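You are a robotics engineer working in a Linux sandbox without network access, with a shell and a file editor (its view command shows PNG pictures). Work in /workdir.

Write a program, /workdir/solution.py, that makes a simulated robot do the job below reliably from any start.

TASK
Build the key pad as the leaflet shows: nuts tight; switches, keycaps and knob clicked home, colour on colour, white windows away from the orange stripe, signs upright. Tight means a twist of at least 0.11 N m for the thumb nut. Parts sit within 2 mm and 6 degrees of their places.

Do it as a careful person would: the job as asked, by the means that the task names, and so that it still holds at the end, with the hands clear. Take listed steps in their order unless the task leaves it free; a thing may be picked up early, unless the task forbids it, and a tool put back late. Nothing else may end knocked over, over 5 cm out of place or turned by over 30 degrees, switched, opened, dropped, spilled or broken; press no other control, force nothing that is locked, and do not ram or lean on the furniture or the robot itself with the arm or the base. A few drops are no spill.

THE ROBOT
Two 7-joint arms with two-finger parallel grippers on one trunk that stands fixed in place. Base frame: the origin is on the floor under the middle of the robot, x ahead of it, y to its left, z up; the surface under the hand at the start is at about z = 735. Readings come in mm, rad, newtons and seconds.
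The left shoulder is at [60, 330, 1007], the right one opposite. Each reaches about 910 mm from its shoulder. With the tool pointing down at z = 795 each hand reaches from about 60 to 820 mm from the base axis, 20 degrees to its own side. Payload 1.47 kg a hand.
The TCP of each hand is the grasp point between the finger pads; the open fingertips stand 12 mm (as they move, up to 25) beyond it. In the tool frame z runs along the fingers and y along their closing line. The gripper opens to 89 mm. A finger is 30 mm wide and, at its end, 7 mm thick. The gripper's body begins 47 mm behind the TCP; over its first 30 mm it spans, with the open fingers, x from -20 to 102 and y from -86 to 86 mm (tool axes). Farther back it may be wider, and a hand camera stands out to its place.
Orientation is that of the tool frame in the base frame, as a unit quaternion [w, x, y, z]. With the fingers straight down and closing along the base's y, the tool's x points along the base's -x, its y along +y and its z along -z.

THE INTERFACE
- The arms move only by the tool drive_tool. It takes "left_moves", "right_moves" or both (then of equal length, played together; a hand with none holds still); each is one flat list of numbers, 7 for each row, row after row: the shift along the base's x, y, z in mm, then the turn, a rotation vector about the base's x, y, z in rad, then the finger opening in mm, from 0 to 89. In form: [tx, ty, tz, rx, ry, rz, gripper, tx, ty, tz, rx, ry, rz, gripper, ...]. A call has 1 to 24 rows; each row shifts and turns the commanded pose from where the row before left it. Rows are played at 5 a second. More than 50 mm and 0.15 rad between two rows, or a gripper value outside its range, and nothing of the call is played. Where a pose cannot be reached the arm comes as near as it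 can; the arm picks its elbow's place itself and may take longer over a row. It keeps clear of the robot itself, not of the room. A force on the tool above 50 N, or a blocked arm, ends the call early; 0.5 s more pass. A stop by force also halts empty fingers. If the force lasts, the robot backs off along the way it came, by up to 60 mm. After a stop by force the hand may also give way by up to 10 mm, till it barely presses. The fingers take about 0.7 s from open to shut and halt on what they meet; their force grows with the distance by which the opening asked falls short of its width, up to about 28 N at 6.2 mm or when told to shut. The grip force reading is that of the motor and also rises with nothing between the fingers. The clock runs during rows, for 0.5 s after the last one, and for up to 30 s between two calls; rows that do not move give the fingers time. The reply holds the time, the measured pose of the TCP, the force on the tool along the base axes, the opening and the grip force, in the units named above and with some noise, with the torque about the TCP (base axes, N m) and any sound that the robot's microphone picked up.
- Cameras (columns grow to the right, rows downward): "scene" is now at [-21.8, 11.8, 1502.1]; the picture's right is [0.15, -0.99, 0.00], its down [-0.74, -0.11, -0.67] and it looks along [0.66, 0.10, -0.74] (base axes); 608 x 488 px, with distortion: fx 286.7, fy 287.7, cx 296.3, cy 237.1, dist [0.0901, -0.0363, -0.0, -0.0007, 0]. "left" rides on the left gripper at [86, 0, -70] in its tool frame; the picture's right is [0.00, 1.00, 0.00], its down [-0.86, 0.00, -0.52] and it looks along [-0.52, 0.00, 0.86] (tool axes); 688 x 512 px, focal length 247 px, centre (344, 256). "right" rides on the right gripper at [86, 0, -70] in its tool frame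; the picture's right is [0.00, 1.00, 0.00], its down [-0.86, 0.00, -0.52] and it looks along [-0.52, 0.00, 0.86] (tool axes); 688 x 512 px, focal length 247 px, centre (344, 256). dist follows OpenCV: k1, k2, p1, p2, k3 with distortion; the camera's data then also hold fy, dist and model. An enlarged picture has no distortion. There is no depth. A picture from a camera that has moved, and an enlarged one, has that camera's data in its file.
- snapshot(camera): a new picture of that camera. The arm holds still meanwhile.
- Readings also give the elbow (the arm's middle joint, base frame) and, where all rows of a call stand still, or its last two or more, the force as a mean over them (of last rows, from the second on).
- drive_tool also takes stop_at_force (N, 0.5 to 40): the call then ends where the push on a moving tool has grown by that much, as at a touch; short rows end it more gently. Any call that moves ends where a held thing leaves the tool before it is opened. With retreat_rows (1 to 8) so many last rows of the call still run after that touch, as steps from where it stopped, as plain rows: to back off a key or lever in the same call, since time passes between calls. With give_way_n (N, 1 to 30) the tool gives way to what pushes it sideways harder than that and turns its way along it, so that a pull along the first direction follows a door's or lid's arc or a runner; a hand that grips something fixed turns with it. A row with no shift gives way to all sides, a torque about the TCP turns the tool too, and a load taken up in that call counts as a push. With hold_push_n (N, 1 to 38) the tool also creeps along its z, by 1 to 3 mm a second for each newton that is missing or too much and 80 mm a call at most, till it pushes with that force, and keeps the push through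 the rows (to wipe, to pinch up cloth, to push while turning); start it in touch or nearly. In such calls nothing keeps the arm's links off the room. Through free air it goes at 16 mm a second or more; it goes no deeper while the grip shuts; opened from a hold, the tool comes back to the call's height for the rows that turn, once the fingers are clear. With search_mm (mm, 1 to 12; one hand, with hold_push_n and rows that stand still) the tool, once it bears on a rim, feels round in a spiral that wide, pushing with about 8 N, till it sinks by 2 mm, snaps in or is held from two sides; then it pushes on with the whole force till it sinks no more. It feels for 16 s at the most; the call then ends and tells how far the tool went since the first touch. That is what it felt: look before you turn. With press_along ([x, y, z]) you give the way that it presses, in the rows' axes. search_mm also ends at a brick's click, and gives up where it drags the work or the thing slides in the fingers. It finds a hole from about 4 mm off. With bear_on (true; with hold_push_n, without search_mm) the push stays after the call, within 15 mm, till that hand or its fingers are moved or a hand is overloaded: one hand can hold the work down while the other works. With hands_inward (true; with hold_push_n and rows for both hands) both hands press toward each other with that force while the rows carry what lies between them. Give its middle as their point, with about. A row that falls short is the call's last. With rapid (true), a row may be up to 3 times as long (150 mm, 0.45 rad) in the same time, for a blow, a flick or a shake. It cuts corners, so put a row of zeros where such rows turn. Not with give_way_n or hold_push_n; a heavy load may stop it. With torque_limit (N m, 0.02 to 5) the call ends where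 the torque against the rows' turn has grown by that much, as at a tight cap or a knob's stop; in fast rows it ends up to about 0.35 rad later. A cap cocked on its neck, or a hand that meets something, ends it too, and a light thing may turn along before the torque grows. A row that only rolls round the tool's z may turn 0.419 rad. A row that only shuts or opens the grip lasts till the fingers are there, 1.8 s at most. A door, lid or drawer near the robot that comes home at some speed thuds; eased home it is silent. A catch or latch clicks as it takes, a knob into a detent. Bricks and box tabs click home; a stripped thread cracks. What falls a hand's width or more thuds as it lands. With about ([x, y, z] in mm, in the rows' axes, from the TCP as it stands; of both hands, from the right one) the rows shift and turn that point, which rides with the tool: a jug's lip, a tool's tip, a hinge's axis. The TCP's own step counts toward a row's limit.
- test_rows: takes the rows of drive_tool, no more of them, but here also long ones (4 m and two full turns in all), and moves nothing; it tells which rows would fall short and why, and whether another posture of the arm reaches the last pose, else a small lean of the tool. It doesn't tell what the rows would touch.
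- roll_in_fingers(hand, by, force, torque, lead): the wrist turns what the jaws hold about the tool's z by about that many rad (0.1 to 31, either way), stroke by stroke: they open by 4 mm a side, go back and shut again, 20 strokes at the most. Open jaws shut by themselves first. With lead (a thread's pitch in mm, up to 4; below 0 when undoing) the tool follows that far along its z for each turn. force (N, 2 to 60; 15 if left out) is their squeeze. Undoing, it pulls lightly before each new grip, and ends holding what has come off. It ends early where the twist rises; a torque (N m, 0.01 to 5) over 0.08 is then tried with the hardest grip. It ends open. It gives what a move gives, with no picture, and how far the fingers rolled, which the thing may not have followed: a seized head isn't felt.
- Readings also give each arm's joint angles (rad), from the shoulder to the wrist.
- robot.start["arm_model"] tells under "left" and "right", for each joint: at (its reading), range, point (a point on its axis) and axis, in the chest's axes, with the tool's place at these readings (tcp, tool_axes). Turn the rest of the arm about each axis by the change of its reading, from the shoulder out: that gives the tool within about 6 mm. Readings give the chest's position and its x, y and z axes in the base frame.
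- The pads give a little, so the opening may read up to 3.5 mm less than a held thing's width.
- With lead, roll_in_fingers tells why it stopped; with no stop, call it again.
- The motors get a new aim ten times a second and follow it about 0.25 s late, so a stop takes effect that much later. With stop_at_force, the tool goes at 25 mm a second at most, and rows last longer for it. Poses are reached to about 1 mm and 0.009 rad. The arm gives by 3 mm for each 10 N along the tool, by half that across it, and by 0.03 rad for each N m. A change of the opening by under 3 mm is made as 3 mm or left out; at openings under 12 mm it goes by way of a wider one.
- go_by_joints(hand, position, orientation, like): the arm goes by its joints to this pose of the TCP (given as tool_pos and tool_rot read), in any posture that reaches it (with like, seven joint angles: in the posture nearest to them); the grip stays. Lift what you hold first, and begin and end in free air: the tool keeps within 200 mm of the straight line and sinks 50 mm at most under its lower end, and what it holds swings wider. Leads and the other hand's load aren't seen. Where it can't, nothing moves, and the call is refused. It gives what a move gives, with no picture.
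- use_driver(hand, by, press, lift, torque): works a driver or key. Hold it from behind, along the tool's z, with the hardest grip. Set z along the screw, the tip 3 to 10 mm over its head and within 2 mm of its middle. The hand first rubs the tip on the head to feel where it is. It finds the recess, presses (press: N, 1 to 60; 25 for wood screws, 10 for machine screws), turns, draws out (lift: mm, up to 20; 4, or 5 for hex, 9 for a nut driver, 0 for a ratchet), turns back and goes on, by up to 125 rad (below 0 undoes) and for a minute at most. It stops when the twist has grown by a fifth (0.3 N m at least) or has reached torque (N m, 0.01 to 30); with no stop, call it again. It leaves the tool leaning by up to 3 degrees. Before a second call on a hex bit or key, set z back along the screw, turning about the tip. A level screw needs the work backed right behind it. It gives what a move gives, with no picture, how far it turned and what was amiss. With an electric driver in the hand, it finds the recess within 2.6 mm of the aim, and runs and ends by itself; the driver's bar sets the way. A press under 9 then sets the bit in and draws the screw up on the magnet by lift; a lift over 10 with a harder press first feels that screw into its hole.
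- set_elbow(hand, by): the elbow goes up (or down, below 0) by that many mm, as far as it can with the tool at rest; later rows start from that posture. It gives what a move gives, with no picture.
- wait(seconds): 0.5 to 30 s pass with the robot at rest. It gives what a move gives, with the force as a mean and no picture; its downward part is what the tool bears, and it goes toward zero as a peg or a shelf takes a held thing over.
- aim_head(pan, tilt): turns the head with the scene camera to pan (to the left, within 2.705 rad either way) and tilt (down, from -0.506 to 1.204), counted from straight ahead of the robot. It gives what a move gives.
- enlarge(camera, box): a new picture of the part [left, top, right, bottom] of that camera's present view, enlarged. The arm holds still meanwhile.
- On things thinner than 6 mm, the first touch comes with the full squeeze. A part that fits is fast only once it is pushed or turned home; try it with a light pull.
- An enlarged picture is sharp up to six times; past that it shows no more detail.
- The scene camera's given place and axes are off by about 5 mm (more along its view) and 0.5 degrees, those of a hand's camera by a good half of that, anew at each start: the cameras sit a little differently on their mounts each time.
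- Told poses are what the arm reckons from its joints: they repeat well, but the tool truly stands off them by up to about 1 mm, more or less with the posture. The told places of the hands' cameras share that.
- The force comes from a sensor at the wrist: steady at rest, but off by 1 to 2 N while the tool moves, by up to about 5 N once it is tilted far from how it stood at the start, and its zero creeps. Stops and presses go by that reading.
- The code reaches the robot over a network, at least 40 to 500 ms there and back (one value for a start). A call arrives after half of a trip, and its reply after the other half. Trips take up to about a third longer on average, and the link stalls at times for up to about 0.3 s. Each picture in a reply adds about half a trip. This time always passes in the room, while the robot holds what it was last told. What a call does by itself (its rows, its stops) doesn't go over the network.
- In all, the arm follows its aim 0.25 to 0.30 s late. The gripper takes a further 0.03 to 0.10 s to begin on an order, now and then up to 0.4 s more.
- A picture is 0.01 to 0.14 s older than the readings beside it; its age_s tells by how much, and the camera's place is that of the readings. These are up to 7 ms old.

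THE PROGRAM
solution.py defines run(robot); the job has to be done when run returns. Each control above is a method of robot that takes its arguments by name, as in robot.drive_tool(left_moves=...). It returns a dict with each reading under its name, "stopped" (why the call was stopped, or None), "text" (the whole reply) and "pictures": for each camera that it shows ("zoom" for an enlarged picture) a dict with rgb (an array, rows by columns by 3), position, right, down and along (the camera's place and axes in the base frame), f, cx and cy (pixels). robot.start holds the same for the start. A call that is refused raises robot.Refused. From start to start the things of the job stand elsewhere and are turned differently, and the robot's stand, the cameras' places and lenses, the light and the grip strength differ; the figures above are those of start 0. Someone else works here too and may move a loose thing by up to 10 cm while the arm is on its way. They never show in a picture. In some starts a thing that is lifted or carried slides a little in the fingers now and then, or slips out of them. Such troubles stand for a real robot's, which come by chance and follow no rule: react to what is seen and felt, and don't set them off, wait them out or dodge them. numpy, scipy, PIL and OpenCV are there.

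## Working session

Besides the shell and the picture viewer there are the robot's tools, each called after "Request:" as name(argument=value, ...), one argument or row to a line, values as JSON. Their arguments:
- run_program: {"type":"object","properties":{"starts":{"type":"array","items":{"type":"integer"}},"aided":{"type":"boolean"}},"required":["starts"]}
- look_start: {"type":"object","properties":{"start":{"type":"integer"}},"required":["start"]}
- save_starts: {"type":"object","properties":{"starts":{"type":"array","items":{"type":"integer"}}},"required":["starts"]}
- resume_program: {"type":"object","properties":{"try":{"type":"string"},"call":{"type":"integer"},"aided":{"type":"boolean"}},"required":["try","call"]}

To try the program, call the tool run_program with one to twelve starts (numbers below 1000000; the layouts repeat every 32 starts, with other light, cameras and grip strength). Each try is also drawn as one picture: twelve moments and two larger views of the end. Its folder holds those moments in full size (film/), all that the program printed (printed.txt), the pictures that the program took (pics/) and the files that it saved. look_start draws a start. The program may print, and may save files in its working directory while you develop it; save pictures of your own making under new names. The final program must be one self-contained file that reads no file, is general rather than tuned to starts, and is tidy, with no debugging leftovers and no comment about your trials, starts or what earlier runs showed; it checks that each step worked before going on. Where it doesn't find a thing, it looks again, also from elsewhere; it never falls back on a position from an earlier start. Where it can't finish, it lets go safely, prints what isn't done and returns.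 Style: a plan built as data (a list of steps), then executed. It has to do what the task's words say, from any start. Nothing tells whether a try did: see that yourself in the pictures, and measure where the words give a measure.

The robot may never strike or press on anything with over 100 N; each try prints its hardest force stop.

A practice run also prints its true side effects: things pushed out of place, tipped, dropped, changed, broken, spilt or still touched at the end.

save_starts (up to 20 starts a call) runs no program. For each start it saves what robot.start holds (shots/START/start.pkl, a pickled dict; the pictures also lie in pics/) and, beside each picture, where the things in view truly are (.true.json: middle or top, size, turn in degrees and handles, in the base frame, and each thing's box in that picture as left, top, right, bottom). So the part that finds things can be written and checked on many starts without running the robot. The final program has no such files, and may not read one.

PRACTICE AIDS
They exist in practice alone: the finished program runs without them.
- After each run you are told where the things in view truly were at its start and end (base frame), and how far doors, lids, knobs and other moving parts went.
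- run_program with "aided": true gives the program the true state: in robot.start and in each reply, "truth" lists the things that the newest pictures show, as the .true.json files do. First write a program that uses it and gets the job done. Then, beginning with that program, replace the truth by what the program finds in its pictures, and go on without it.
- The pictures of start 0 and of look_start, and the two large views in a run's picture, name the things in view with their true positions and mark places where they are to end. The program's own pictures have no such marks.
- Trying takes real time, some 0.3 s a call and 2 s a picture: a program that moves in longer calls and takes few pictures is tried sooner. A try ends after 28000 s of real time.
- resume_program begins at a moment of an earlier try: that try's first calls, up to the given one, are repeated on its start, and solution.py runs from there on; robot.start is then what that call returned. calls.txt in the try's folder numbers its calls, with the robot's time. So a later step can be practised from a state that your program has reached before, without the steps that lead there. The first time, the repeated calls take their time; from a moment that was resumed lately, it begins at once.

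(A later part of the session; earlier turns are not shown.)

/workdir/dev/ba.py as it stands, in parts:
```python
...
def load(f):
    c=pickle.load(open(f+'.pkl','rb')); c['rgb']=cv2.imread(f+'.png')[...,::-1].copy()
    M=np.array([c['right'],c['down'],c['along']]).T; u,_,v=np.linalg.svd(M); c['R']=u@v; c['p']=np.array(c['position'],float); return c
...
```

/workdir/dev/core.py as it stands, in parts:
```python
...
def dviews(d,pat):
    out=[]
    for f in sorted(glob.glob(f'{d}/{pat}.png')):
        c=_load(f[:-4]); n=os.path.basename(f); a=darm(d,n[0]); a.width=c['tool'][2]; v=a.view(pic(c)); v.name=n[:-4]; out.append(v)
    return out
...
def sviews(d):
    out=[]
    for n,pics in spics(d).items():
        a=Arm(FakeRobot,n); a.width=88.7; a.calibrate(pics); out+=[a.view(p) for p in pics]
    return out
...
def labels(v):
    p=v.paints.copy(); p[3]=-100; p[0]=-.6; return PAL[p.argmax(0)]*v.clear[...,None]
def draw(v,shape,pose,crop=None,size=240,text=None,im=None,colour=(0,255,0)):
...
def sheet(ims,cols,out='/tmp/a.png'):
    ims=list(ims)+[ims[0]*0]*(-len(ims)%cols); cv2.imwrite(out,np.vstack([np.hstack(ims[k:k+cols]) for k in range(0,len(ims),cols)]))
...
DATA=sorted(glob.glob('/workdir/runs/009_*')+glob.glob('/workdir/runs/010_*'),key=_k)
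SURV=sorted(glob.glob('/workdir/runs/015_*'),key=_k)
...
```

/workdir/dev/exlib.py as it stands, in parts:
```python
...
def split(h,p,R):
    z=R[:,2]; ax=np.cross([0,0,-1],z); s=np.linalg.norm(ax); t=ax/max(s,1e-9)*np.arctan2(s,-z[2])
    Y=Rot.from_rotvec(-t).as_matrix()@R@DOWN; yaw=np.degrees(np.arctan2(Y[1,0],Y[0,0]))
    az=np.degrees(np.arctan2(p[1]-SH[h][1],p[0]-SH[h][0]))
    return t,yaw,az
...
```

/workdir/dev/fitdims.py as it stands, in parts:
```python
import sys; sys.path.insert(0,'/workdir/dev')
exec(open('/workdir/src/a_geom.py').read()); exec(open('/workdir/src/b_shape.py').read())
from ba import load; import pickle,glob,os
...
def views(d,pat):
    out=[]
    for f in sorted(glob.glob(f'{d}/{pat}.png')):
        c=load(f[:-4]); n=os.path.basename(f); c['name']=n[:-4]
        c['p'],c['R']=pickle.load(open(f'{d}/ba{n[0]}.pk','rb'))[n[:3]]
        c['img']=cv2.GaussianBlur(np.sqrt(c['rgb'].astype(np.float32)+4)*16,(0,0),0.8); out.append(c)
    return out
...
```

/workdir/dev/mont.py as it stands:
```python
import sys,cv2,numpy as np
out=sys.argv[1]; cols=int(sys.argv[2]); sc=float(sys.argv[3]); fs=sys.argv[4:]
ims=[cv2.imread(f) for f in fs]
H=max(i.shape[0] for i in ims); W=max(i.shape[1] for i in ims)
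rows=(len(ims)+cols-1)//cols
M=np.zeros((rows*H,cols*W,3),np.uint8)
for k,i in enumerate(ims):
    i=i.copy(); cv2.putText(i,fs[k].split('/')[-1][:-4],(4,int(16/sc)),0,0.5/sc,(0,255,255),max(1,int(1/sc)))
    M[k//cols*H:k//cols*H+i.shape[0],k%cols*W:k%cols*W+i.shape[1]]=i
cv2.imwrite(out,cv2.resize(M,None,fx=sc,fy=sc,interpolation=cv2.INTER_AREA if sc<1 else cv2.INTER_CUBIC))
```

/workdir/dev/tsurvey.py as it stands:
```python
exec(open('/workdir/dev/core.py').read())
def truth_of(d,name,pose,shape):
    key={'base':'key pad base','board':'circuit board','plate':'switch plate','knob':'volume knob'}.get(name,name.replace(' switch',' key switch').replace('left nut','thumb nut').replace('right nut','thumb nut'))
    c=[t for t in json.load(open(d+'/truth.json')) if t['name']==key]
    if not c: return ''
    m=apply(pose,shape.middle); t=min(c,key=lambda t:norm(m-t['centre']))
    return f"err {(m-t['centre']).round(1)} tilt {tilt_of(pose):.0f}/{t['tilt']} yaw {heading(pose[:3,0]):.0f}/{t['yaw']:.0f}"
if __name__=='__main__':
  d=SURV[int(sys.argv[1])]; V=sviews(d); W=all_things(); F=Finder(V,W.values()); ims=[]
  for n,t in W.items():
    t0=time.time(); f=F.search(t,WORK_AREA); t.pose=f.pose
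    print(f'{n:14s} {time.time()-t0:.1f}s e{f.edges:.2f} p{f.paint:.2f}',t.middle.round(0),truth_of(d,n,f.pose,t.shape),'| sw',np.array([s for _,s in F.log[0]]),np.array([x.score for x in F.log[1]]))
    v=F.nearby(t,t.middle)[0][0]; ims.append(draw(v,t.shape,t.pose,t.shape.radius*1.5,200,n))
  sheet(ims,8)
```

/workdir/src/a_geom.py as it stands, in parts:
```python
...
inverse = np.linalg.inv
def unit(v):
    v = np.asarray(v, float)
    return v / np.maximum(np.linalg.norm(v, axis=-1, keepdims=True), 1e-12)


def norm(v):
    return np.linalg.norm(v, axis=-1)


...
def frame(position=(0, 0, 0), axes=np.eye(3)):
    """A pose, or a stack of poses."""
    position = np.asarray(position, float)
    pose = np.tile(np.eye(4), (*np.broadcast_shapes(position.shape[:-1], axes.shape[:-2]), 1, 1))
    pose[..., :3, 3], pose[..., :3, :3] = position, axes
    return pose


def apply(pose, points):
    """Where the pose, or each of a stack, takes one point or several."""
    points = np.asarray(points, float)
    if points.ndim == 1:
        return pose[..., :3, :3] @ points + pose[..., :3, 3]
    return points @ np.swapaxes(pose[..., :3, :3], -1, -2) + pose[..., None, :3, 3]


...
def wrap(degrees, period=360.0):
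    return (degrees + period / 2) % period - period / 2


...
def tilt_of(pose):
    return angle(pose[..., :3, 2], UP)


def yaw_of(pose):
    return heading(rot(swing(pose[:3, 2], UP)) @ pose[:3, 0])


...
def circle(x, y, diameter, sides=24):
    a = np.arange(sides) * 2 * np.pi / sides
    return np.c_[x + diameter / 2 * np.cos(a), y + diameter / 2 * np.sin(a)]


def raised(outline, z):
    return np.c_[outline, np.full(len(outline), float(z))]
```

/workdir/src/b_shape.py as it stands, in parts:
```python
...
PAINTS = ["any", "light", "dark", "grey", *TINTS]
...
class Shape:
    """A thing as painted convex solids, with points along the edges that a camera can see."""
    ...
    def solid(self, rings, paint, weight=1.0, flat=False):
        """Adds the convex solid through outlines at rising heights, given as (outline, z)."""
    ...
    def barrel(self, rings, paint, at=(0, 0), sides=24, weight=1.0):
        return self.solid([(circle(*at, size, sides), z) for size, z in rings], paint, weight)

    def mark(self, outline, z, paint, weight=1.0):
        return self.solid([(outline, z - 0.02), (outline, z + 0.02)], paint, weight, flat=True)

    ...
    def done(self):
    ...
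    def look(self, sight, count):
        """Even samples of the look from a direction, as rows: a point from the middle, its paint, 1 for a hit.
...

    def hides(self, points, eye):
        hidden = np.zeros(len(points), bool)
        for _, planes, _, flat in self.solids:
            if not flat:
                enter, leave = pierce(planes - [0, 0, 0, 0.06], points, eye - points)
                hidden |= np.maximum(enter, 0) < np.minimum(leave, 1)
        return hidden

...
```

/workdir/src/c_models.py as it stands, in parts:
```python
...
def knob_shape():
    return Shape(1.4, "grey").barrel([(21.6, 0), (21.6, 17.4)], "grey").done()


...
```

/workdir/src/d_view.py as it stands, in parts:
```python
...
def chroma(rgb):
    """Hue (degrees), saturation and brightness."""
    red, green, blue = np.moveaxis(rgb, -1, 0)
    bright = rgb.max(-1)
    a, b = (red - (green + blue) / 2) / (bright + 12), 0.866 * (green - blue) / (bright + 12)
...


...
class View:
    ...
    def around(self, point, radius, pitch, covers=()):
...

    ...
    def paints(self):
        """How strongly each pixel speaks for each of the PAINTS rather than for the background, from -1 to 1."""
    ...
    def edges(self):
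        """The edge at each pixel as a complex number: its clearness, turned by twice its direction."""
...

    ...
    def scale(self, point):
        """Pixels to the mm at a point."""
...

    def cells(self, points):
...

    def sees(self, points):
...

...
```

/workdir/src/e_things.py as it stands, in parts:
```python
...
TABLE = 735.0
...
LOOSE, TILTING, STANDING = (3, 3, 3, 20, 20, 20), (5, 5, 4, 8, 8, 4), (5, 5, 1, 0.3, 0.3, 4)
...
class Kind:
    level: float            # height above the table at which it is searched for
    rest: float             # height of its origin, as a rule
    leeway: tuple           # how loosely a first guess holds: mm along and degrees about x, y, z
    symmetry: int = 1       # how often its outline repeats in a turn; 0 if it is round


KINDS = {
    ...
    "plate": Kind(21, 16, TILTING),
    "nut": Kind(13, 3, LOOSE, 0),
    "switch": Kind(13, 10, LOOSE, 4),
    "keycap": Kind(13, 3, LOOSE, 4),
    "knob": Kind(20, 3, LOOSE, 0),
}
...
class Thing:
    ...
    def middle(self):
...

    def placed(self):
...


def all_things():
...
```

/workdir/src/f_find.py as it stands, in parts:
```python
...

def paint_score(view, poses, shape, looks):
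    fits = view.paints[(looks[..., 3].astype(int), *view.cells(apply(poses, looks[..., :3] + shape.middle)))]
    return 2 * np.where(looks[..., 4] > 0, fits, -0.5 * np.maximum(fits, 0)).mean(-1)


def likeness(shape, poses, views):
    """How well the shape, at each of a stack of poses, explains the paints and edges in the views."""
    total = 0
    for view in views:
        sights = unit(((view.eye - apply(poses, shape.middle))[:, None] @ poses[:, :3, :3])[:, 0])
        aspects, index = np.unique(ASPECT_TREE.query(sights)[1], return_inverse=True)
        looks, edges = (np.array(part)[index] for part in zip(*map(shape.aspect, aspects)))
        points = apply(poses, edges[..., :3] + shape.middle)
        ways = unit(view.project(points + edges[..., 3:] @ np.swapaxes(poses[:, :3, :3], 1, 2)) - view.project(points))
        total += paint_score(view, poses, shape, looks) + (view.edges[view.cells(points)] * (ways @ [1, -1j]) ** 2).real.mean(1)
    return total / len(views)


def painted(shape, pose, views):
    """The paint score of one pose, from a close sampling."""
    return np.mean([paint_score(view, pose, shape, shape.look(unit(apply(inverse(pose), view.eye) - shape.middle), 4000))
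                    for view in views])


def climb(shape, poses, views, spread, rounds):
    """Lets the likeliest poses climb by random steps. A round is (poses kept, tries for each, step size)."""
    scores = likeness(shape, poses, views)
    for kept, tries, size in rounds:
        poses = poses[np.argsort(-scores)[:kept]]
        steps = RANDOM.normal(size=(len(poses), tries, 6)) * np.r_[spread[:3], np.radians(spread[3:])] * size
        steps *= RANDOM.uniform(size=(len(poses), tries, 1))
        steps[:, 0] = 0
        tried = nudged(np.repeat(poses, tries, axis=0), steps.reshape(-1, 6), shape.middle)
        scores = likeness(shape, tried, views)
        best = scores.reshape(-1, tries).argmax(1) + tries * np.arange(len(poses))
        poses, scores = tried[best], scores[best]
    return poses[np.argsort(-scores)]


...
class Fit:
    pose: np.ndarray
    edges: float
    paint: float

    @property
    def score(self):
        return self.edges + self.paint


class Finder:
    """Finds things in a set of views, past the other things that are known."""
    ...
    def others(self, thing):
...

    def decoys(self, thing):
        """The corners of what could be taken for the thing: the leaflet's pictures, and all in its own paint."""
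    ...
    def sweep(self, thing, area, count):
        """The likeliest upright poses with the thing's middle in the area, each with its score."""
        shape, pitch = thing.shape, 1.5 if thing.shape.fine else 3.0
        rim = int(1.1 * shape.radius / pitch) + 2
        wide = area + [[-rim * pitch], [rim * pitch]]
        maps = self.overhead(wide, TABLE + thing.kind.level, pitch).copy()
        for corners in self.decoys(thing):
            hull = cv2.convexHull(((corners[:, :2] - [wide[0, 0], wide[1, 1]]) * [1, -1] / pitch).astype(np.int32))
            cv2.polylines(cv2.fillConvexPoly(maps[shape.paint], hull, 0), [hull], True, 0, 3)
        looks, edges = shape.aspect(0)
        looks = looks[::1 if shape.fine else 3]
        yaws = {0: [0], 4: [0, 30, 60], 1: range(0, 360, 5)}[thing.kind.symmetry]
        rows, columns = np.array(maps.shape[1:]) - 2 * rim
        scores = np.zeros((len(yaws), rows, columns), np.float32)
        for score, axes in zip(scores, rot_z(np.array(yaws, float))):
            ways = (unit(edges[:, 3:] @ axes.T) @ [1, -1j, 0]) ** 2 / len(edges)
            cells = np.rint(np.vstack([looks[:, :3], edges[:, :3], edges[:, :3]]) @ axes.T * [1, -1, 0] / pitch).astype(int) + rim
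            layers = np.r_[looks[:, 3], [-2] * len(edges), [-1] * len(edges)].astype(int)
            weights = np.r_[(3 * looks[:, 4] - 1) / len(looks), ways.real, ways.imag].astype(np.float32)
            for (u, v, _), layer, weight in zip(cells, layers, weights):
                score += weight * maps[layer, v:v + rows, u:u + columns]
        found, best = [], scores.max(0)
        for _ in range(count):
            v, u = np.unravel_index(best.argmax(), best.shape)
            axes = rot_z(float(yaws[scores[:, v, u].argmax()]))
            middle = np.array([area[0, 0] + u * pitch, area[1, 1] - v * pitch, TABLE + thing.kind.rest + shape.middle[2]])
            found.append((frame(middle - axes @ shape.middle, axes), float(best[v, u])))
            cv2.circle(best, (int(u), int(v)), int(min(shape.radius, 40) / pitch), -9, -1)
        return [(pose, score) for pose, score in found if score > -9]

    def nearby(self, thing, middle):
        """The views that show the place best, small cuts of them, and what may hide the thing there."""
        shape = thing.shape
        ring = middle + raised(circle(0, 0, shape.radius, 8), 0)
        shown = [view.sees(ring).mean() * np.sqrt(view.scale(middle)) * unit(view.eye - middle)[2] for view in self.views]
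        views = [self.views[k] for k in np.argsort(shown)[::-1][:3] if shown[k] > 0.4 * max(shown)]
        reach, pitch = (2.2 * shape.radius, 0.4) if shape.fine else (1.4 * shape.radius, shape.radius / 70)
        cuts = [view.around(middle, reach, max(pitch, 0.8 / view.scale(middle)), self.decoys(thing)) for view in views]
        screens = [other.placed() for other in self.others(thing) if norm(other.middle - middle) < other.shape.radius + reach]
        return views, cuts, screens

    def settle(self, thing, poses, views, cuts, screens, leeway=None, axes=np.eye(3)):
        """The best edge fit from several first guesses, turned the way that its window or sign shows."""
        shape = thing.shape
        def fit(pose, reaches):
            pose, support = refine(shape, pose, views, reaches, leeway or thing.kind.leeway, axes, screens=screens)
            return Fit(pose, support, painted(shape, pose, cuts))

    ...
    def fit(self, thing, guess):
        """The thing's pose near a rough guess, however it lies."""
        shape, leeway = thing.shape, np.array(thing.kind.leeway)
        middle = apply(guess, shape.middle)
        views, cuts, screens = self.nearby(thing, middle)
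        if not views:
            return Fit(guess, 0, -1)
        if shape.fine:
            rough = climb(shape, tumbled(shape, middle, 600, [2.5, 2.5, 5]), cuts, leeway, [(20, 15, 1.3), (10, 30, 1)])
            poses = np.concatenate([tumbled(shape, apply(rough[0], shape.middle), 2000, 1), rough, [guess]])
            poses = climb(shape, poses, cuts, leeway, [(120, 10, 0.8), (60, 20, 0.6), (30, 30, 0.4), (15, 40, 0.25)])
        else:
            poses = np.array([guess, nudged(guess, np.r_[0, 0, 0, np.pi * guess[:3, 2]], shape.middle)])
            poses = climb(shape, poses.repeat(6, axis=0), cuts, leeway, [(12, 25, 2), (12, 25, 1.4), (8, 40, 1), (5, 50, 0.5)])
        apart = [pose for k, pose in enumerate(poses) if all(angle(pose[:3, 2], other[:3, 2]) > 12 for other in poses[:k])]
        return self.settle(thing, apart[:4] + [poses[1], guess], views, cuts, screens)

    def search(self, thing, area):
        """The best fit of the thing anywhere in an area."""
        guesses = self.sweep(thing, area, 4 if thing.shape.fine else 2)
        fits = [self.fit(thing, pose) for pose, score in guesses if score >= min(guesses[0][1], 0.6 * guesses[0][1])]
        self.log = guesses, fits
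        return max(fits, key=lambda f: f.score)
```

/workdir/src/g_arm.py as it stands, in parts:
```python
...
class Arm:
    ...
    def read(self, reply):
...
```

View /tmp/a.png

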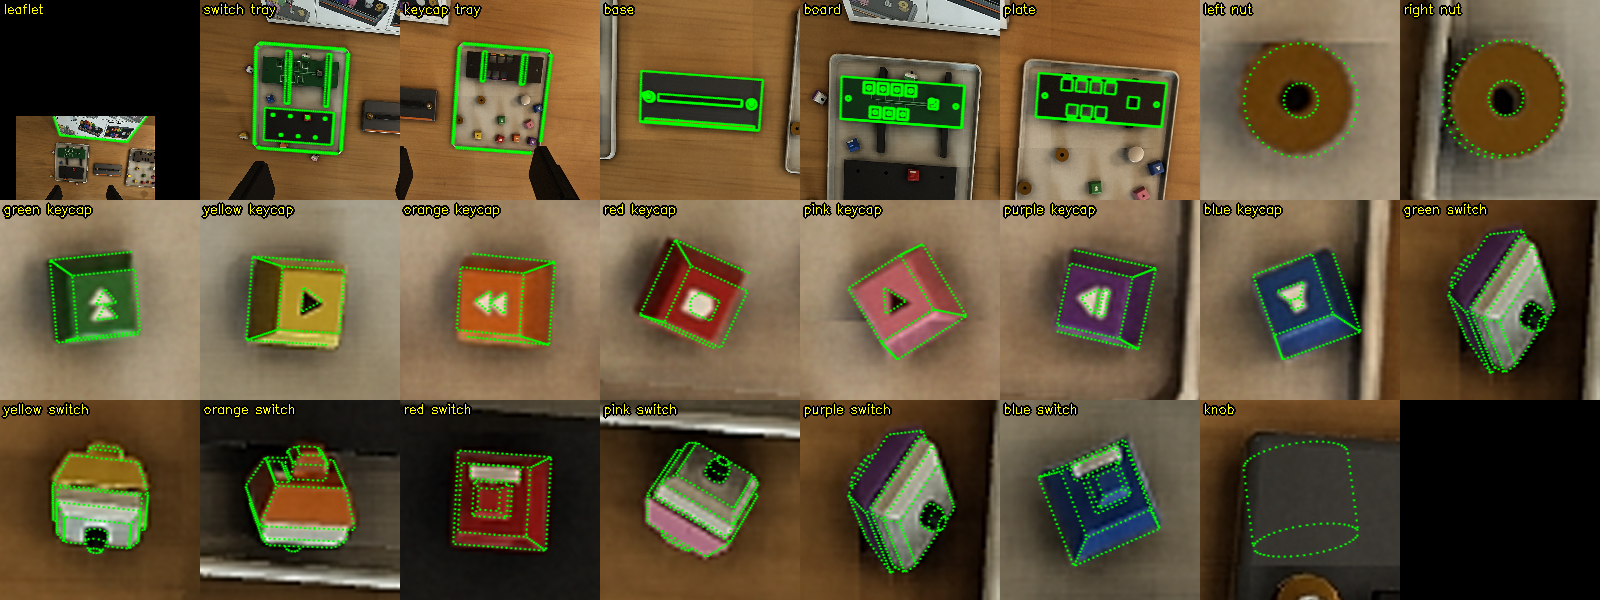

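```bash
cd /workdir && python3 - <<'E'
s=open('/workdir/src/f_find.py').read()
s=s.replace('''def paint_score(view, poses, shape, looks):
    fits = view.paints[(looks[..., 3].astype(int), *view.cells(apply(poses, looks[..., :3] + shape.middle)))]
    return 2 * np.where(looks[..., 4] > 0, fits, -0.5 * np.maximum(fits, 0)).mean(-1)
''','''def paint_fits(view, poses, shape, looks):
    fits = view.paints[(looks[..., 3].astype(int), *view.cells(apply(poses, looks[..., :3] + shape.middle)))]
    return np.where(looks[..., 4] > 0, fits, -0.5 * np.maximum(fits, 0))
''')
s=s.replace("total += paint_score(view, poses, shape, looks) + (view.edges[view.cells(points)] * (ways @ [1, -1j]) ** 2).real.mean(1)",
"total += 2 * paint_fits(view, poses, shape, looks).mean(1)\n        total += (view.edges[view.cells(points)] * (ways @ [1, -1j]) ** 2).real.mean(1)")
s=s.replace('''    """The paint score of one pose, from a close sampling."""
    return np.mean([paint_score(view, pose, shape, shape.look(unit(apply(inverse(pose), view.eye) - shape.middle), 4000))
                    for view in views])
''','''    """From a close sampling of one pose: how well all its paints fit, and how well its main paint does."""
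    looks = np.array([shape.look(unit(apply(inverse(pose), view.eye) - shape.middle), 4000) for view in views])
    fits = np.array([paint_fits(view, pose, shape, look) for view, look in zip(views, looks)])
    main = (looks[..., 3] == shape.paint) & (looks[..., 4] > 0) & (fits != 0)
    return 2 * fits.mean(), fits[main].sum() / (main.sum() + 50)
''')
s=s.replace('''    paint: float

    @property
    def score(self):
        return self.edges + self.paint
''','''    paint: float
    colour: float

    @property
    def score(self):
        return self.edges + self.paint + min(self.colour, 0)
''')
s=s.replace("Fit(pose, support, painted(shape, pose, cuts))","Fit(pose, support, *painted(shape, pose, cuts))").replace("Fit(guess, 0, -1)","Fit(guess, 0, -1, -1)")
s=s.replace('''        looks = looks[::1 if shape.fine else 3]
''','''        looks = looks[looks[:, 3] == shape.paint] if shape.fine else looks[::3]
        stress = 0.25 if shape.fine and shape.paint < PAINTS.index("table") else 1.0
''').replace("np.r_[(3 * looks[:, 4] - 1) / len(looks), ways","np.r_[stress * (3 * looks[:, 4] - 1) / len(looks), ways")
s=s.replace('''        cuts = [view.around(middle, reach, max(pitch, 0.8 / view.scale(middle)), self.decoys(thing)) for view in views]
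        screens = [other.placed() for other in self.others(thing) if norm(other.middle - middle) < other.shape.radius + reach]
''','''        screens = [other.placed() for other in self.others(thing) if norm(other.middle - middle) < other.shape.radius + reach]
        covers = self.decoys(thing) + [solid[0] for screen in screens for solid in screen.solids
                                       if solid[0][:, 2].min() > middle[2] + 2]
        cuts = [view.around(middle, reach, max(pitch, 0.8 / view.scale(middle)), covers) for view in views]
''')
open('/workdir/src/f_find.py','w').write(s)
s=open('/workdir/src/c_models.py').read()
s=s.replace('''Shape(1.4, "grey").barrel([(21.6, 0), (21.6, 17.4)], "grey").done()''','''Shape(1.4, "light").barrel([(21.6, 0), (21.6, 17.4)], "grey").mark(circle(0, 0, 21.6), 17.4, "light", 0).done()''')
open('/workdir/src/c_models.py','w').write(s)
s=open('/workdir/dev/tsurvey.py').read()
s=s[:s.index("if __name__")]+'''if __name__=='__main__':
 for k in sys.argv[1:]:
  d=SURV[int(k)]; V=sviews(d); W=all_things(); F=Finder(V,W.values()); ims=[]; print(d)
  for n,t in W.items():
    t0=time.time(); f=F.search(t,WORK_AREA); t.pose=f.pose; tr=truth_of(d,n,f.pose,t.shape); sc=sorted(x.score for x in F.log[1])
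    if f.score<(1.05 if t.shape.fine and n!='knob' else .8) or n=='knob' or (len(sc)>1 and sc[-1]-sc[-2]<.2 and 'nut' not in n):
      print(f' {n:14s} e{f.edges:.2f} p{f.paint:.2f} c{f.colour:.2f}',t.middle.round(0),tr,'| sw',np.array([s for _,s in F.log[0]]),np.array([x.score for x in F.log[1]]))
    v=F.nearby(t,t.middle)[0][0]; ims.append(draw(v,t.shape,t.pose,t.shape.radius*1.4,130,n))
  sheet(ims[:6]+ims[6:8]+ims[-8:],16,f'/tmp/s{k}.png')
'''
open('/workdir/dev/tsurvey.py','w').write(s)
E
export OMP_NUM_THREADS=1 OPENBLAS_NUM_THREADS=1; (python3 dev/tsurvey.py 0 1 2 3 > /tmp/o1 2>&1 & python3 dev/tsurvey.py 4 5 6 7 > /tmp/o2 2>&1; wait); cat /tmp/o1 /tmp/o2; rm -f /tmp/a.png; python3 -c "
import cv2,numpy as np
cv2.imwrite('/tmp/a.png',np.vstack([cv2.imread(f'/tmp/s{k}.png') for k in range(8)]))"
```

```text
/workdir/runs/015_start0
 orange switch  e0.66 p0.30 c0.59 [687. 449. 746.] err [0.8 0.9 0.2] tilt 109/110 yaw 147/70 | sw [0.42 0.38 0.38 0.36] [ 0.96 -0.17  0.38 -0.67]
 pink switch    e0.62 p0.39 c0.69 [597. 479. 747.]  | sw [0.64 0.44 0.39 0.38] [ 1.01 -0.59 -0.91]
 purple switch  e0.68 p0.61 c0.80 [639. 325. 754.] err [0.  1.  0.2] tilt 3/0 yaw -99/-97 | sw [0.74 0.49 0.38 0.38] [1.27 1.29]
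 knob           e0.73 p0.01 c0.01 [ 644. -152.  746.]  | sw [0.76 0.62 0.54 0.53] [0.74 0.29 0.63 0.55]
/workdir/runs/015_start2
 leaflet        e0.73 p-0.00 c0.35 [967. 109. 867.]  | sw [0.36 0.31] [0.73 0.72]
 keycap tray    e0.54 p0.20 c0.21 [730. -82. 743.]  | sw [1.26 0.95] [0.74 0.51]
 orange switch  e0.57 p0.00 c0.00 [812. 422. 746.] err [237.1  11.6   2.6] tilt 5/135 yaw -3/176 | sw [0.41 0.35 0.35 0.35] [-0.45 -0.1   0.57 -0.95]
 red switch     e0.57 p0.00 c0.00 [812. 421. 746.] err [ 49.8 -24.5  -0.5] tilt 7/110 yaw -93/-85 | sw [0.44 0.37 0.35 0.35] [ 0.54  0.29  0.57 -0.76]
 knob           e0.69 p0.03 c0.04 [748. -48. 748.]  | sw [0.67 0.62 0.58 0.51] [-0.04  0.3   0.72  0.59]
/workdir/runs/015_start3
 leaflet        e0.99 p0.01 c0.26 [873. 275. 867.]  | sw [0.36 0.34] [1.   0.99]
 switch tray    e0.65 p0.31 c0.29 [633. 486. 743.]  | sw [1.23 1.16] [0.96 0.78]
 right nut      e0.76 p0.13 c0.13 [562.  93. 745.] err [-1.2 -0.1 -0.3] tilt 2/0 yaw -3/-8 | sw [1.12 0.71 0.54 0.53] [0.89 0.19]
 green switch   e0.60 p0.41 c0.64 [739. 543. 745.] err [ 0.1 -0.5 -1.2] tilt 112/110 yaw -126/-127 | sw [0.44 0.37 0.36 0.35] [ 1.01 -0.68 -0.92 -0.88]
 blue switch    e0.35 p-0.02 c0.00 [532.  59. 749.] err [  41.2 -510.     6.7] tilt 76/110 yaw -97/12 | sw [0.37 0.36 0.35 0.35] [-0.75  0.33 -0.71 -0.91]
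 knob           e0.83 p0.00 c0.00 [650. -39. 746.]  | sw [0.61 0.6  0.58 0.56] [0.83 0.39 0.75 0.33]
/workdir/runs/015_start6
 red switch     e0.71 p-0.00 c0.00 [649. -63. 744.] err [-241.9 -447.1    2.5] tilt 3/110 yaw -93/142 | sw [0.37 0.37 0.36 0.35] [ 0.41  0.71  0.15 -0.22]
 blue switch    e0.70 p0.28 c0.52 [636. 297. 746.] err [-0.1  0.3 -1.2] tilt 132/134 yaw 58/-31 | sw [0.38 0.37 0.36 0.36] [-0.79 -0.96  0.45  0.98]
 knob           e0.78 p0.17 c0.19 [ 686. -177.  746.]  | sw [0.8  0.65 0.62 0.58] [ 0.95 -0.24 -0.09  0.53]
/workdir/runs/015_start8
 blue switch    e0.65 p-0.41 c-0.95 [777. 457. 746.] err [164.  -48.3   3.2] tilt 170/135 yaw 37/41 | sw [0.37 0.35 0.35 0.35] [-0.78 -1.11 -0.76 -0.71]
 knob           e0.67 p0.00 c0.01 [ 636. -155.  747.]  | sw [0.73 0.65 0.64 0.63] [ 0.67 -0.08  0.26  0.36]
/workdir/runs/015_start10
 right nut      e0.87 p-0.01 c-0.59 [576. -80. 744.] err [ 0.1 -1.1 -1.2] tilt 1/0 yaw 5/-108 | sw [0.97 0.67 0.52 0.51] [0.17 0.27]
 knob           e0.49 p0.40 c0.45 [ 645. -278.  730.]  | sw [0.79 0.61 0.59 0.56] [0.62 0.65 0.61 0.89]
/workdir/runs/015_start12
 leaflet        e0.97 p0.00 c0.34 [901. 226. 868.]  | sw [0.38 0.33] [0.92 0.98]
 green switch   e0.56 p-0.00 c0.00 [723. 411. 746.] err [-45.6  51.1   0.1] tilt 1/110 yaw -4/74 | sw [0.34 0.31 0.3  0.3 ] [-0.45 -0.77  0.56 -0.8 ]
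 knob           e0.63 p0.03 c0.04 [ 642. -147.  748.]  | sw [0.72 0.7  0.63 0.62] [ 0.66 -0.15  0.11  0.2 ]
/workdir/runs/015_start15
 leaflet        e0.98 p-0.01 c0.32 [897. 184. 868.]  | sw [0.37 0.33] [0.97 0.93]
 purple switch  e0.61 p0.42 c0.72 [538. 454. 745.] err [-0.4 -0.2 -2. ] tilt 70/70 yaw 95/90 | sw [0.68 0.37 0.36 0.36] [1.03]
 knob           e0.75 p0.01 c0.03 [ 706. -164.  746.]  | sw [0.82 0.61 0.57 0.5 ] [ 0.76 -0.03  0.35  0.52]
```

View /tmp/a.png

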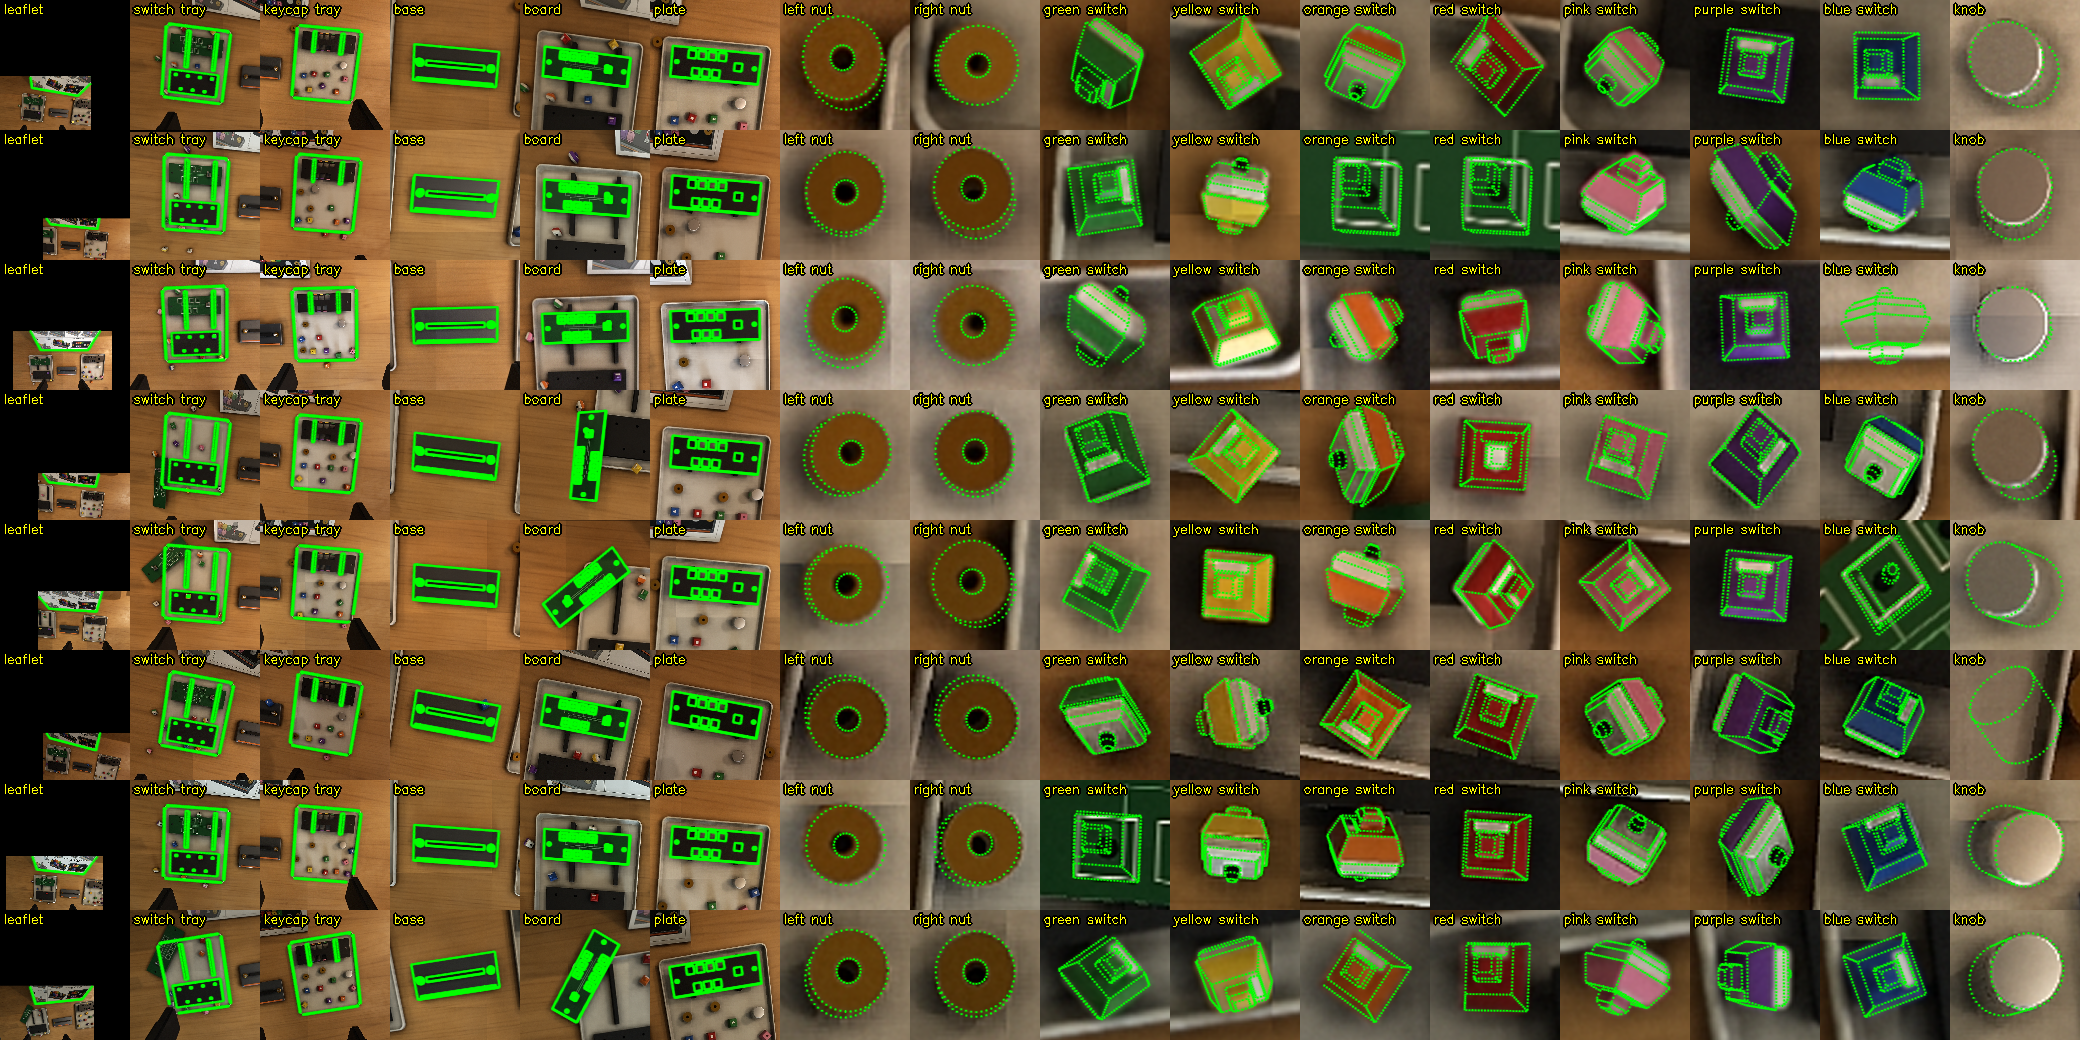

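```bash
cd /workdir && cat > /tmp/t.py <<'E'
exec(open('/workdir/dev/core.py').read())
ims=[]
for d in SURV:
    V=sviews(d); row=[]
    for t in json.load(open(d+'/truth.json')):
        if t['name']=='thumb nut':
            c=np.array(t['centre'])+[0,0,6]; s=''
            for v in V[2:]:
                P=c+raised(circle(0,0,12),0)
                if v.sees(P).all():
                    h,sa,b=chroma(np.median(v.rgb[v.cells(P)],0)*v.balance); s+=f' ({h:.0f},{sa:.2f},{b:.0f})'
            print(d[-7:],s)
E
python3 /tmp/t.py
```

```text
_start0  (35,0.69,98) (36,0.69,99) (37,0.69,111)
_start0  (37,0.67,112) (38,0.68,99) (36,0.67,77)
_start2  (35,0.70,112) (36,0.70,84) (37,0.70,99)
_start2  (36,0.69,120) (36,0.70,92) (36,0.70,88)
_start3  (34,0.69,110) (36,0.68,100) (35,0.66,100)
_start3  (37,0.69,106) (37,0.68,96) (34,0.65,74)
_start6  (33,0.70,99) (34,0.70,88) (35,0.69,84)
_start6  (36,0.68,128) (35,0.69,105) (35,0.69,85)
_start8  (36,0.69,98) (36,0.69,90) (38,0.69,99)
_start8  (36,0.70,123) (36,0.69,104) (36,0.68,87)
start10  (37,0.67,124) (38,0.67,76) (37,0.64,52)
start10  (68,0.34,236) (44,0.63,155) (37,0.69,77)
start12  (36,0.70,99) (37,0.68,77) (36,0.66,64)
start12  (35,0.69,108) (36,0.69,92) (35,0.67,72)
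start15  (37,0.67,106) (38,0.68,77) (37,0.66,68)
start15  (37,0.67,138) (38,0.68,91) (37,0.67,68)
```

```bash
cd /workdir && python3 - <<'E'
s=open('/workdir/src/e_things.py').read()
s=s.replace('''0 if it is round
''','''0 if it is round
    colour: float = 1.0     # how much its paint counts beside its edges
''').replace('Kind(13, 3, LOOSE, 0)','Kind(13, 3, LOOSE, 0, 0.4)').replace('Kind(20, 3, LOOSE, 0)','Kind(20, 3, LOOSE, 0, 0.15)')
open('/workdir/src/e_things.py','w').write(s)
s=open('/workdir/src/f_find.py').read()
s=s.replace('''        stress = 0.25 if shape.fine and shape.paint < PAINTS.index("table") else 1.0
''','''        stress = 8.0 if thing.kind.symmetry == 4 else thing.kind.colour
''')
s=s.replace('''        for _ in range(count):
            v, u = np''','''        for other in self.others(thing):
            if shape.fine and other.shape.fine:
                u, v = (other.middle[:2] - [area[0, 0], area[1, 1]]) * [1, -1] / pitch
                cv2.circle(best, (int(u), int(v)), int(10 / pitch), -9, -1)
        for _ in range(count):
            v, u = np''')
s=s.replace('''def likeness(shape, poses, views):
    """How well the shape, at each of a stack of poses, explains the paints and edges in the views."""
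    total = 0
''','''def likeness(thing, poses, views):
    """How well the thing, at each of a stack of poses, explains the paints and edges in the views."""
    shape, total = thing.shape, 0
''').replace("total += 2 * paint_fits(","total += 2 * thing.kind.colour * paint_fits(")
s=s.replace('''def climb(shape, poses, views, spread, rounds):
    """Lets the likeliest poses climb by random steps. A round is (poses kept, tries for each, step size)."""
    scores = likeness(shape, poses, views)
''','''def climb(thing, poses, views, rounds):
    """Lets the likeliest poses climb by random steps. A round is (poses kept, tries for each, step size)."""
    spread, scores = thing.kind.leeway, likeness(thing, poses, views)
''').replace('''steps.reshape(-1, 6), shape.middle)
        scores = likeness(shape, tried, views)''','''steps.reshape(-1, 6), thing.shape.middle)
        scores = likeness(thing, tried, views)''').replace("climb(shape, ","climb(thing, ").replace("cuts, leeway, [","cuts, [")
s=s.replace("        shape, leeway = thing.shape, np.array(thing.kind.leeway)\n        middle = apply(guess, shape.middle)","        shape, middle = thing.shape, apply(guess, thing.shape.middle)")
s=s.replace('''            return Fit(pose, support, *painted(shape, pose, cuts))
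''','''            paint, colour = painted(shape, pose, cuts)
            middle, sunk = apply(pose, shape.middle), apply(pose, shape.corners)[:, 2].min() < TABLE - 6
            if sunk or any(screen.holds(middle) for screen in screens if shape.fine):
                support = 0.0
            return Fit(pose, support, thing.kind.colour * paint, thing.kind.colour * colour)
''')
s=s.replace("self.sweep(thing, area, 4 if","self.sweep(thing, area, 5 if").replace("0.6 * guesses","0.45 * guesses")
open('/workdir/src/f_find.py','w').write(s)
s=open('/workdir/src/b_shape.py').read()
s=s.replace('''    def hides(self''','''    def holds(self, point):
        return any(np.all(planes[:, :3] @ point < planes[:, 3] - 0.7) for _, planes, _, _ in self.solids)

    def hides(self''')
open('/workdir/src/b_shape.py','w').write(s)
s=open('/workdir/dev/tsurvey.py').read()
s=s.replace("(1.05 if t.shape.fine and n!='knob' else .8)","(1.0 if t.kind.symmetry==4 else .8)")
open('/workdir/dev/tsurvey.py','w').write(s)
E
export OMP_NUM_THREADS=1 OPENBLAS_NUM_THREADS=1; time (python3 dev/tsurvey.py 0 1 2 3 > /tmp/o1 2>&1 & python3 dev/tsurvey.py 4 5 6 7 > /tmp/o2 2>&1; wait); cat /tmp/o1 /tmp/o2 | grep -v leaflet
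```

```text
/workdir/runs/015_start0
 orange switch  e0.66 p0.30 c0.59 [687. 449. 746.] err [0.7 0.8 0.3] tilt 109/110 yaw -31/70 | sw [2.74 1.3  1.11 1.   1.  ] [0.96 0.74]
 purple switch  e0.69 p0.60 c0.80 [639. 325. 754.] err [0.  0.9 0.1] tilt 4/0 yaw -99/-97 | sw [4.37 2.1  1.82 1.59 1.  ] [1.28 1.28]
 knob           e0.75 p0.00 c0.00 [ 644. -152.  745.]  | sw [0.72 0.53 0.52 0.51 0.5 ] [0.75 0.42 0.53 0.32 0.52]
/workdir/runs/015_start2
 green switch   e0.73 p0.72 c0.81 [680. 484. 746.] err [-0.6 -0.2 -2.1] tilt 1/1 yaw -171/-171 | sw [5.29 2.43 1.74 1.31 1.15] [1.45 1.45]
 yellow switch  e0.75 p0.71 c0.68 [581. 498. 740.] err [-0.5 -0.5 -2.1] tilt 108/110 yaw -100/-11 | sw [2.57 1.69 1.15 1.06 0.99] [1.47 1.47]
 orange switch  e0.69 p0.67 c0.54 [575. 409. 741.] err [-0.1 -0.9 -2.5] tilt 136/135 yaw 87/176 | sw [1.57 1.18 0.91 0.88 0.81] [ 1.37  1.37 -0.24 -0.07 -0.57]
 red switch     e0.67 p0.10 c0.24 [761. 445. 744.] err [-0.9 -0.7 -1.8] tilt 108/110 yaw -170/-85 | sw [2.32 1.53 1.01 0.88 0.87] [-0.16  0.77]
 knob           e0.62 p0.00 c0.01 [748. -48. 745.]  | sw [0.53 0.49 0.45 0.45 0.42] [ 0.63  0.   -0.03  0.39  0.3 ]
/workdir/runs/015_start3
 switch tray    e0.65 p0.31 c0.29 [633. 486. 744.]  | sw [1.23 1.16] [0.96 0.77]
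 red switch     e0.62 p0.53 c0.68 [527. 462. 745.] err [-0.3 -0.7 -1.9] tilt 58/53 yaw -163/-170 | sw [4.28 2.28 1.34 0.77 0.72] [1.15 1.15]
 blue switch    e0.65 p0.51 c-0.13 [491. 568. 742.] err [-0.2 -0.6 -0.3] tilt 111/110 yaw -84/12 | sw [0.82 0.7  0.55 0.53 0.47] [ 1.03  0.97  0.01 -0.56 -0.71]
 knob           e0.83 p0.00 c0.00 [650. -39. 746.]  | sw [0.57 0.56 0.52 0.51 0.5 ] [0.42 0.83 0.58 0.2  0.81]
/workdir/runs/015_start6
 orange keycap  e0.75 p0.63 c0.78 [ 580. -165.  745.] err [-0.5  1.2  0.2] tilt 2/0 yaw -9/-7 | sw [4.6  3.04 2.2  1.04 0.83] [1.37 0.62 1.38]
 yellow switch  e0.80 p0.77 c0.83 [629. 405. 756.] err [ 0.   0.6 -0.1] tilt 2/0 yaw -40/-41 | sw [3.64 1.96 1.2  1.2  1.11] [1.57 1.57]
 red switch     e0.72 p0.79 c0.54 [892. 385. 741.] err [ 0.6  0.7 -1.5] tilt 109/110 yaw 59/142 | sw [0.95 0.76 0.69 0.65 0.53] [ 1.28 -0.12  1.51 -0.17  1.31]
 blue switch    e0.70 p0.28 c0.51 [636. 297. 746.] err [-0.1  0.3 -1.2] tilt 132/134 yaw 58/-31 | sw [2.5  1.47 1.33 1.32 1.3 ] [0.98 0.28 0.26 0.31 0.2 ]
 knob           e0.80 p0.03 c0.03 [ 686. -177.  746.]  | sw [0.74 0.51 0.44 0.42 0.41] [ 0.83  0.    0.14 -0.03  0.8 ]
/workdir/runs/015_start8
 yellow switch  e0.69 p0.65 c0.82 [639. 392. 753.] err [-1.1 -1.1 -1.5] tilt 1/0 yaw -95/-95 | sw [4.3  2.08 1.83 1.39 1.17] [1.33 1.34]
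 orange switch  e0.79 p0.48 c0.76 [770. 352. 744.] err [-0.5 -1.4 -1.8] tilt 111/110 yaw 163/161 | sw [3.45 1.8  1.   0.74 0.69] [1.26 1.26]
 purple switch  e0.75 p0.63 c0.80 [632. 312. 753.] err [-0.9 -1.4 -1.1] tilt 5/0 yaw -95/-95 | sw [4.16 1.92 1.87 1.42 1.06] [1.38 1.   1.36]
 knob           e0.67 p0.00 c0.00 [ 637. -156.  747.]  | sw [0.68 0.49 0.47 0.43 0.42] [0.67 0.   0.   0.   0.41]
/workdir/runs/015_start10
 right nut      e0.86 p-0.15 c-0.12 [ 647. -302.  741.] err [-0.1 -1.1  0.2] tilt 1/0 yaw 75/-58 | sw [0.8  0.52 0.51 0.49 0.49] [ 0.58 -0.24 -0.29 -0.25 -0.52]
 pink keycap    e0.77 p0.57 c0.70 [ 501. -182.  741.]  | sw [3.92 2.62 2.32 1.78 1.1 ] [1.34 0.48 0.83 1.33]
 green switch   e0.74 p0.83 c0.70 [740. 414. 742.] err [ 1.  -1.4 -0.4] tilt 109/110 yaw -167/-169 | sw [2.   1.1  0.93 0.67 0.63] [1.57 1.57 1.44]
 knob           e0.73 p-0.01 c-0.01 [ 639. -239.  747.]  | sw [0.74 0.5  0.47 0.45 0.45] [0.72 0.   0.47 0.44 0.34]
/workdir/runs/015_start12
 green switch   e0.86 p0.31 c0.77 [769. 359. 745.] err [ 0.2 -0.7 -1.4] tilt 110/110 yaw -105/74 | sw [2.11 1.33 1.14 0.49 0.47] [1.14 1.16 1.17]
 yellow switch  e0.74 p0.60 c0.56 [592. 511. 740.] err [-0.4 -0.8 -2.1] tilt 109/110 yaw 172/174 | sw [2.76 1.5  0.98 0.95 0.81] [1.33 1.21]
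 red switch     e0.83 p0.65 c0.80 [636. 357. 753.] err [-0.2 -1.5 -1.3] tilt 2/0 yaw -94/-94 | sw [4.44 2.56 1.37 0.95 0.92] [1.48 1.48]
 pink switch    e0.77 p0.63 c0.32 [539. 344. 741.]  | sw [1.43 1.03 0.82 0.75 0.73] [1.27 0.04 0.12 1.39 1.17]
 purple switch  e0.70 p0.65 c0.48 [745. 490. 741.] err [-0.6 -1.1 -0.8] tilt 110/110 yaw -125/-126 | sw [1.68 0.92 0.61 0.53 0.48] [1.28 1.34]
 knob           e0.66 p0.00 c0.01 [ 641. -149.  748.]  | sw [0.68 0.45 0.44 0.44 0.43] [ 0.66  0.37  0.47 -0.03  0.39]
/workdir/runs/015_start15
 knob           e0.75 p0.00 c0.00 [ 706. -164.  746.]  | sw [0.78 0.5  0.45 0.44 0.42] [ 0.75  0.   -0.02  0.59  0.21]
real	4m5.573s
user	7m53.570s
sys	0m5.023s
```

```bash
cd /workdir && cat > /tmp/t.py <<'E'
exec(open('/workdir/dev/core.py').read())
W=all_things(); ims=[]
for d in DATA:
    s=d[-7:]
    for t in json.load(open(d+'/truth.json')):
        if 'keycap' in t['name']:
            c=t['name'].split()[0]; V=dviews(d,f'R0?cap_{c}*'); th=W[t['name']]
            if not V: continue
            f=Finder(V,[]).fit(th,frame(np.array(t['centre'])-[0,0,6]))
            s+=f" | {c[:3]} {wrap(yaw_of(f.pose)-t['yaw']):.0f} e{f.edges:.2f} m{f.margin[-1]-f.margin[-2]:.3f}"
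            if c=='red': ims.append(draw(V[0],th.shape,f.pose,9,200))
    print(s)
sheet(ims,9)
E
rm -f /tmp/a.png; python3 /tmp/t.py
```

```text
_start1 | red 1 e0.87 m0.008 | ora 1 e0.69 m0.056 | yel 93 e0.92 m0.003 | gre 101 e0.89 m0.001 | blu 0 e0.76 m0.028
_start2 | red -1 e0.80 m0.262 | ora -1 e0.84 m0.042 | yel 112 e0.91 m0.001 | gre -0 e0.90 m0.048 | blu 1 e0.79 m0.039
_start4 | red 180 e0.76 m0.002 | ora -0 e0.86 m0.045 | yel 3 e0.88 m0.001 | gre -1 e0.75 m0.016 | blu -0 e0.91 m0.041
_start5 | red -0 e0.88 m0.028 | ora -1 e0.73 m0.054 | yel -84 e0.94 m0.001 | gre -1 e0.80 m0.039 | blu 1 e0.75 m0.039
_start6 | red 1 e0.80 m0.016 | ora 1 e0.79 m0.041 | yel -84 e0.85 m0.005 | gre 0 e0.79 m0.032 | blu 1 e0.83 m0.006Traceback (most recent call last):
  File "/tmp/t.py", line 10, in <module>
    s+=f" | {c[:3]} {wrap(yaw_of(f.pose)-t['yaw']):.0f} e{f.edges:.2f} m{f.margin[-1]-f.margin[-2]:.3f}"
                                                                         ^^^^^^^^
AttributeError: 'Fit' object has no attribute 'margin'
```

View /tmp/a.png

```text
The path /tmp/a.png does not exist. Please provide a valid path.
```

```bash
cd /workdir && cat > /tmp/t.py <<'E'
exec(open('/workdir/dev/core.py').read())
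W=all_things(); ims=[]; L=[]
for d in DATA[:5]:
    for t in json.load(open(d+'/truth.json')):
        if t['name'] in('yellow keycap','red keycap'):
            c=t['name'].split()[0]; V=dviews(d,f'R0?cap_{c}*'); th=W[t['name']]
            if not V: continue
            F=Finder(V,[]); f=F.fit(th,frame(np.array(t['centre'])-[0,0,6])); th.pose=f.pose; cut=F.nearby(th,th.middle)[1][0]
            ims.append(draw(V[0],th.shape,f.pose,14,190,f'{tilt_of(f.pose):.0f} p{f.paint:.2f}')); L.append(cv2.resize(labels(cut)[30:-30,30:-30],(190,190),interpolation=0))
sheet(ims+L,len(ims))
E
rm -f /tmp/a.png; python3 /tmp/t.py
```

```text
(no output)
```

View /tmp/a.png

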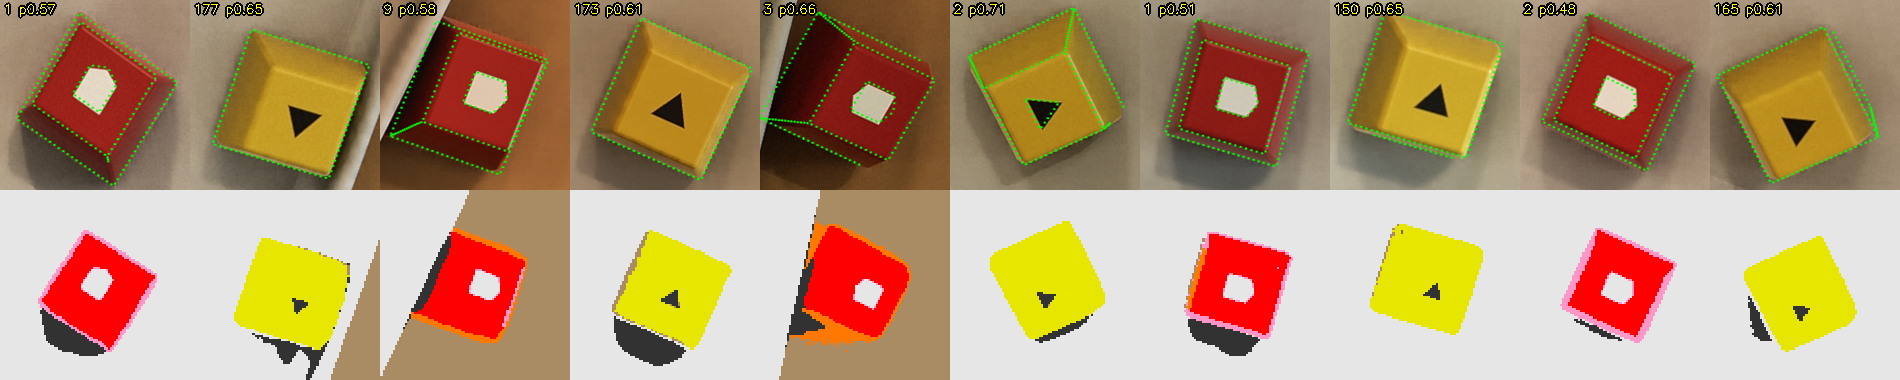

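```bash
cd /workdir && rm -f /tmp/a.png; python3 dev/mont.py /tmp/a.png 4 0.7 runs/014_start0/{c1,c2,c3,c4,s1,s2,s5,k2}.png
```

```text
(no output)
```

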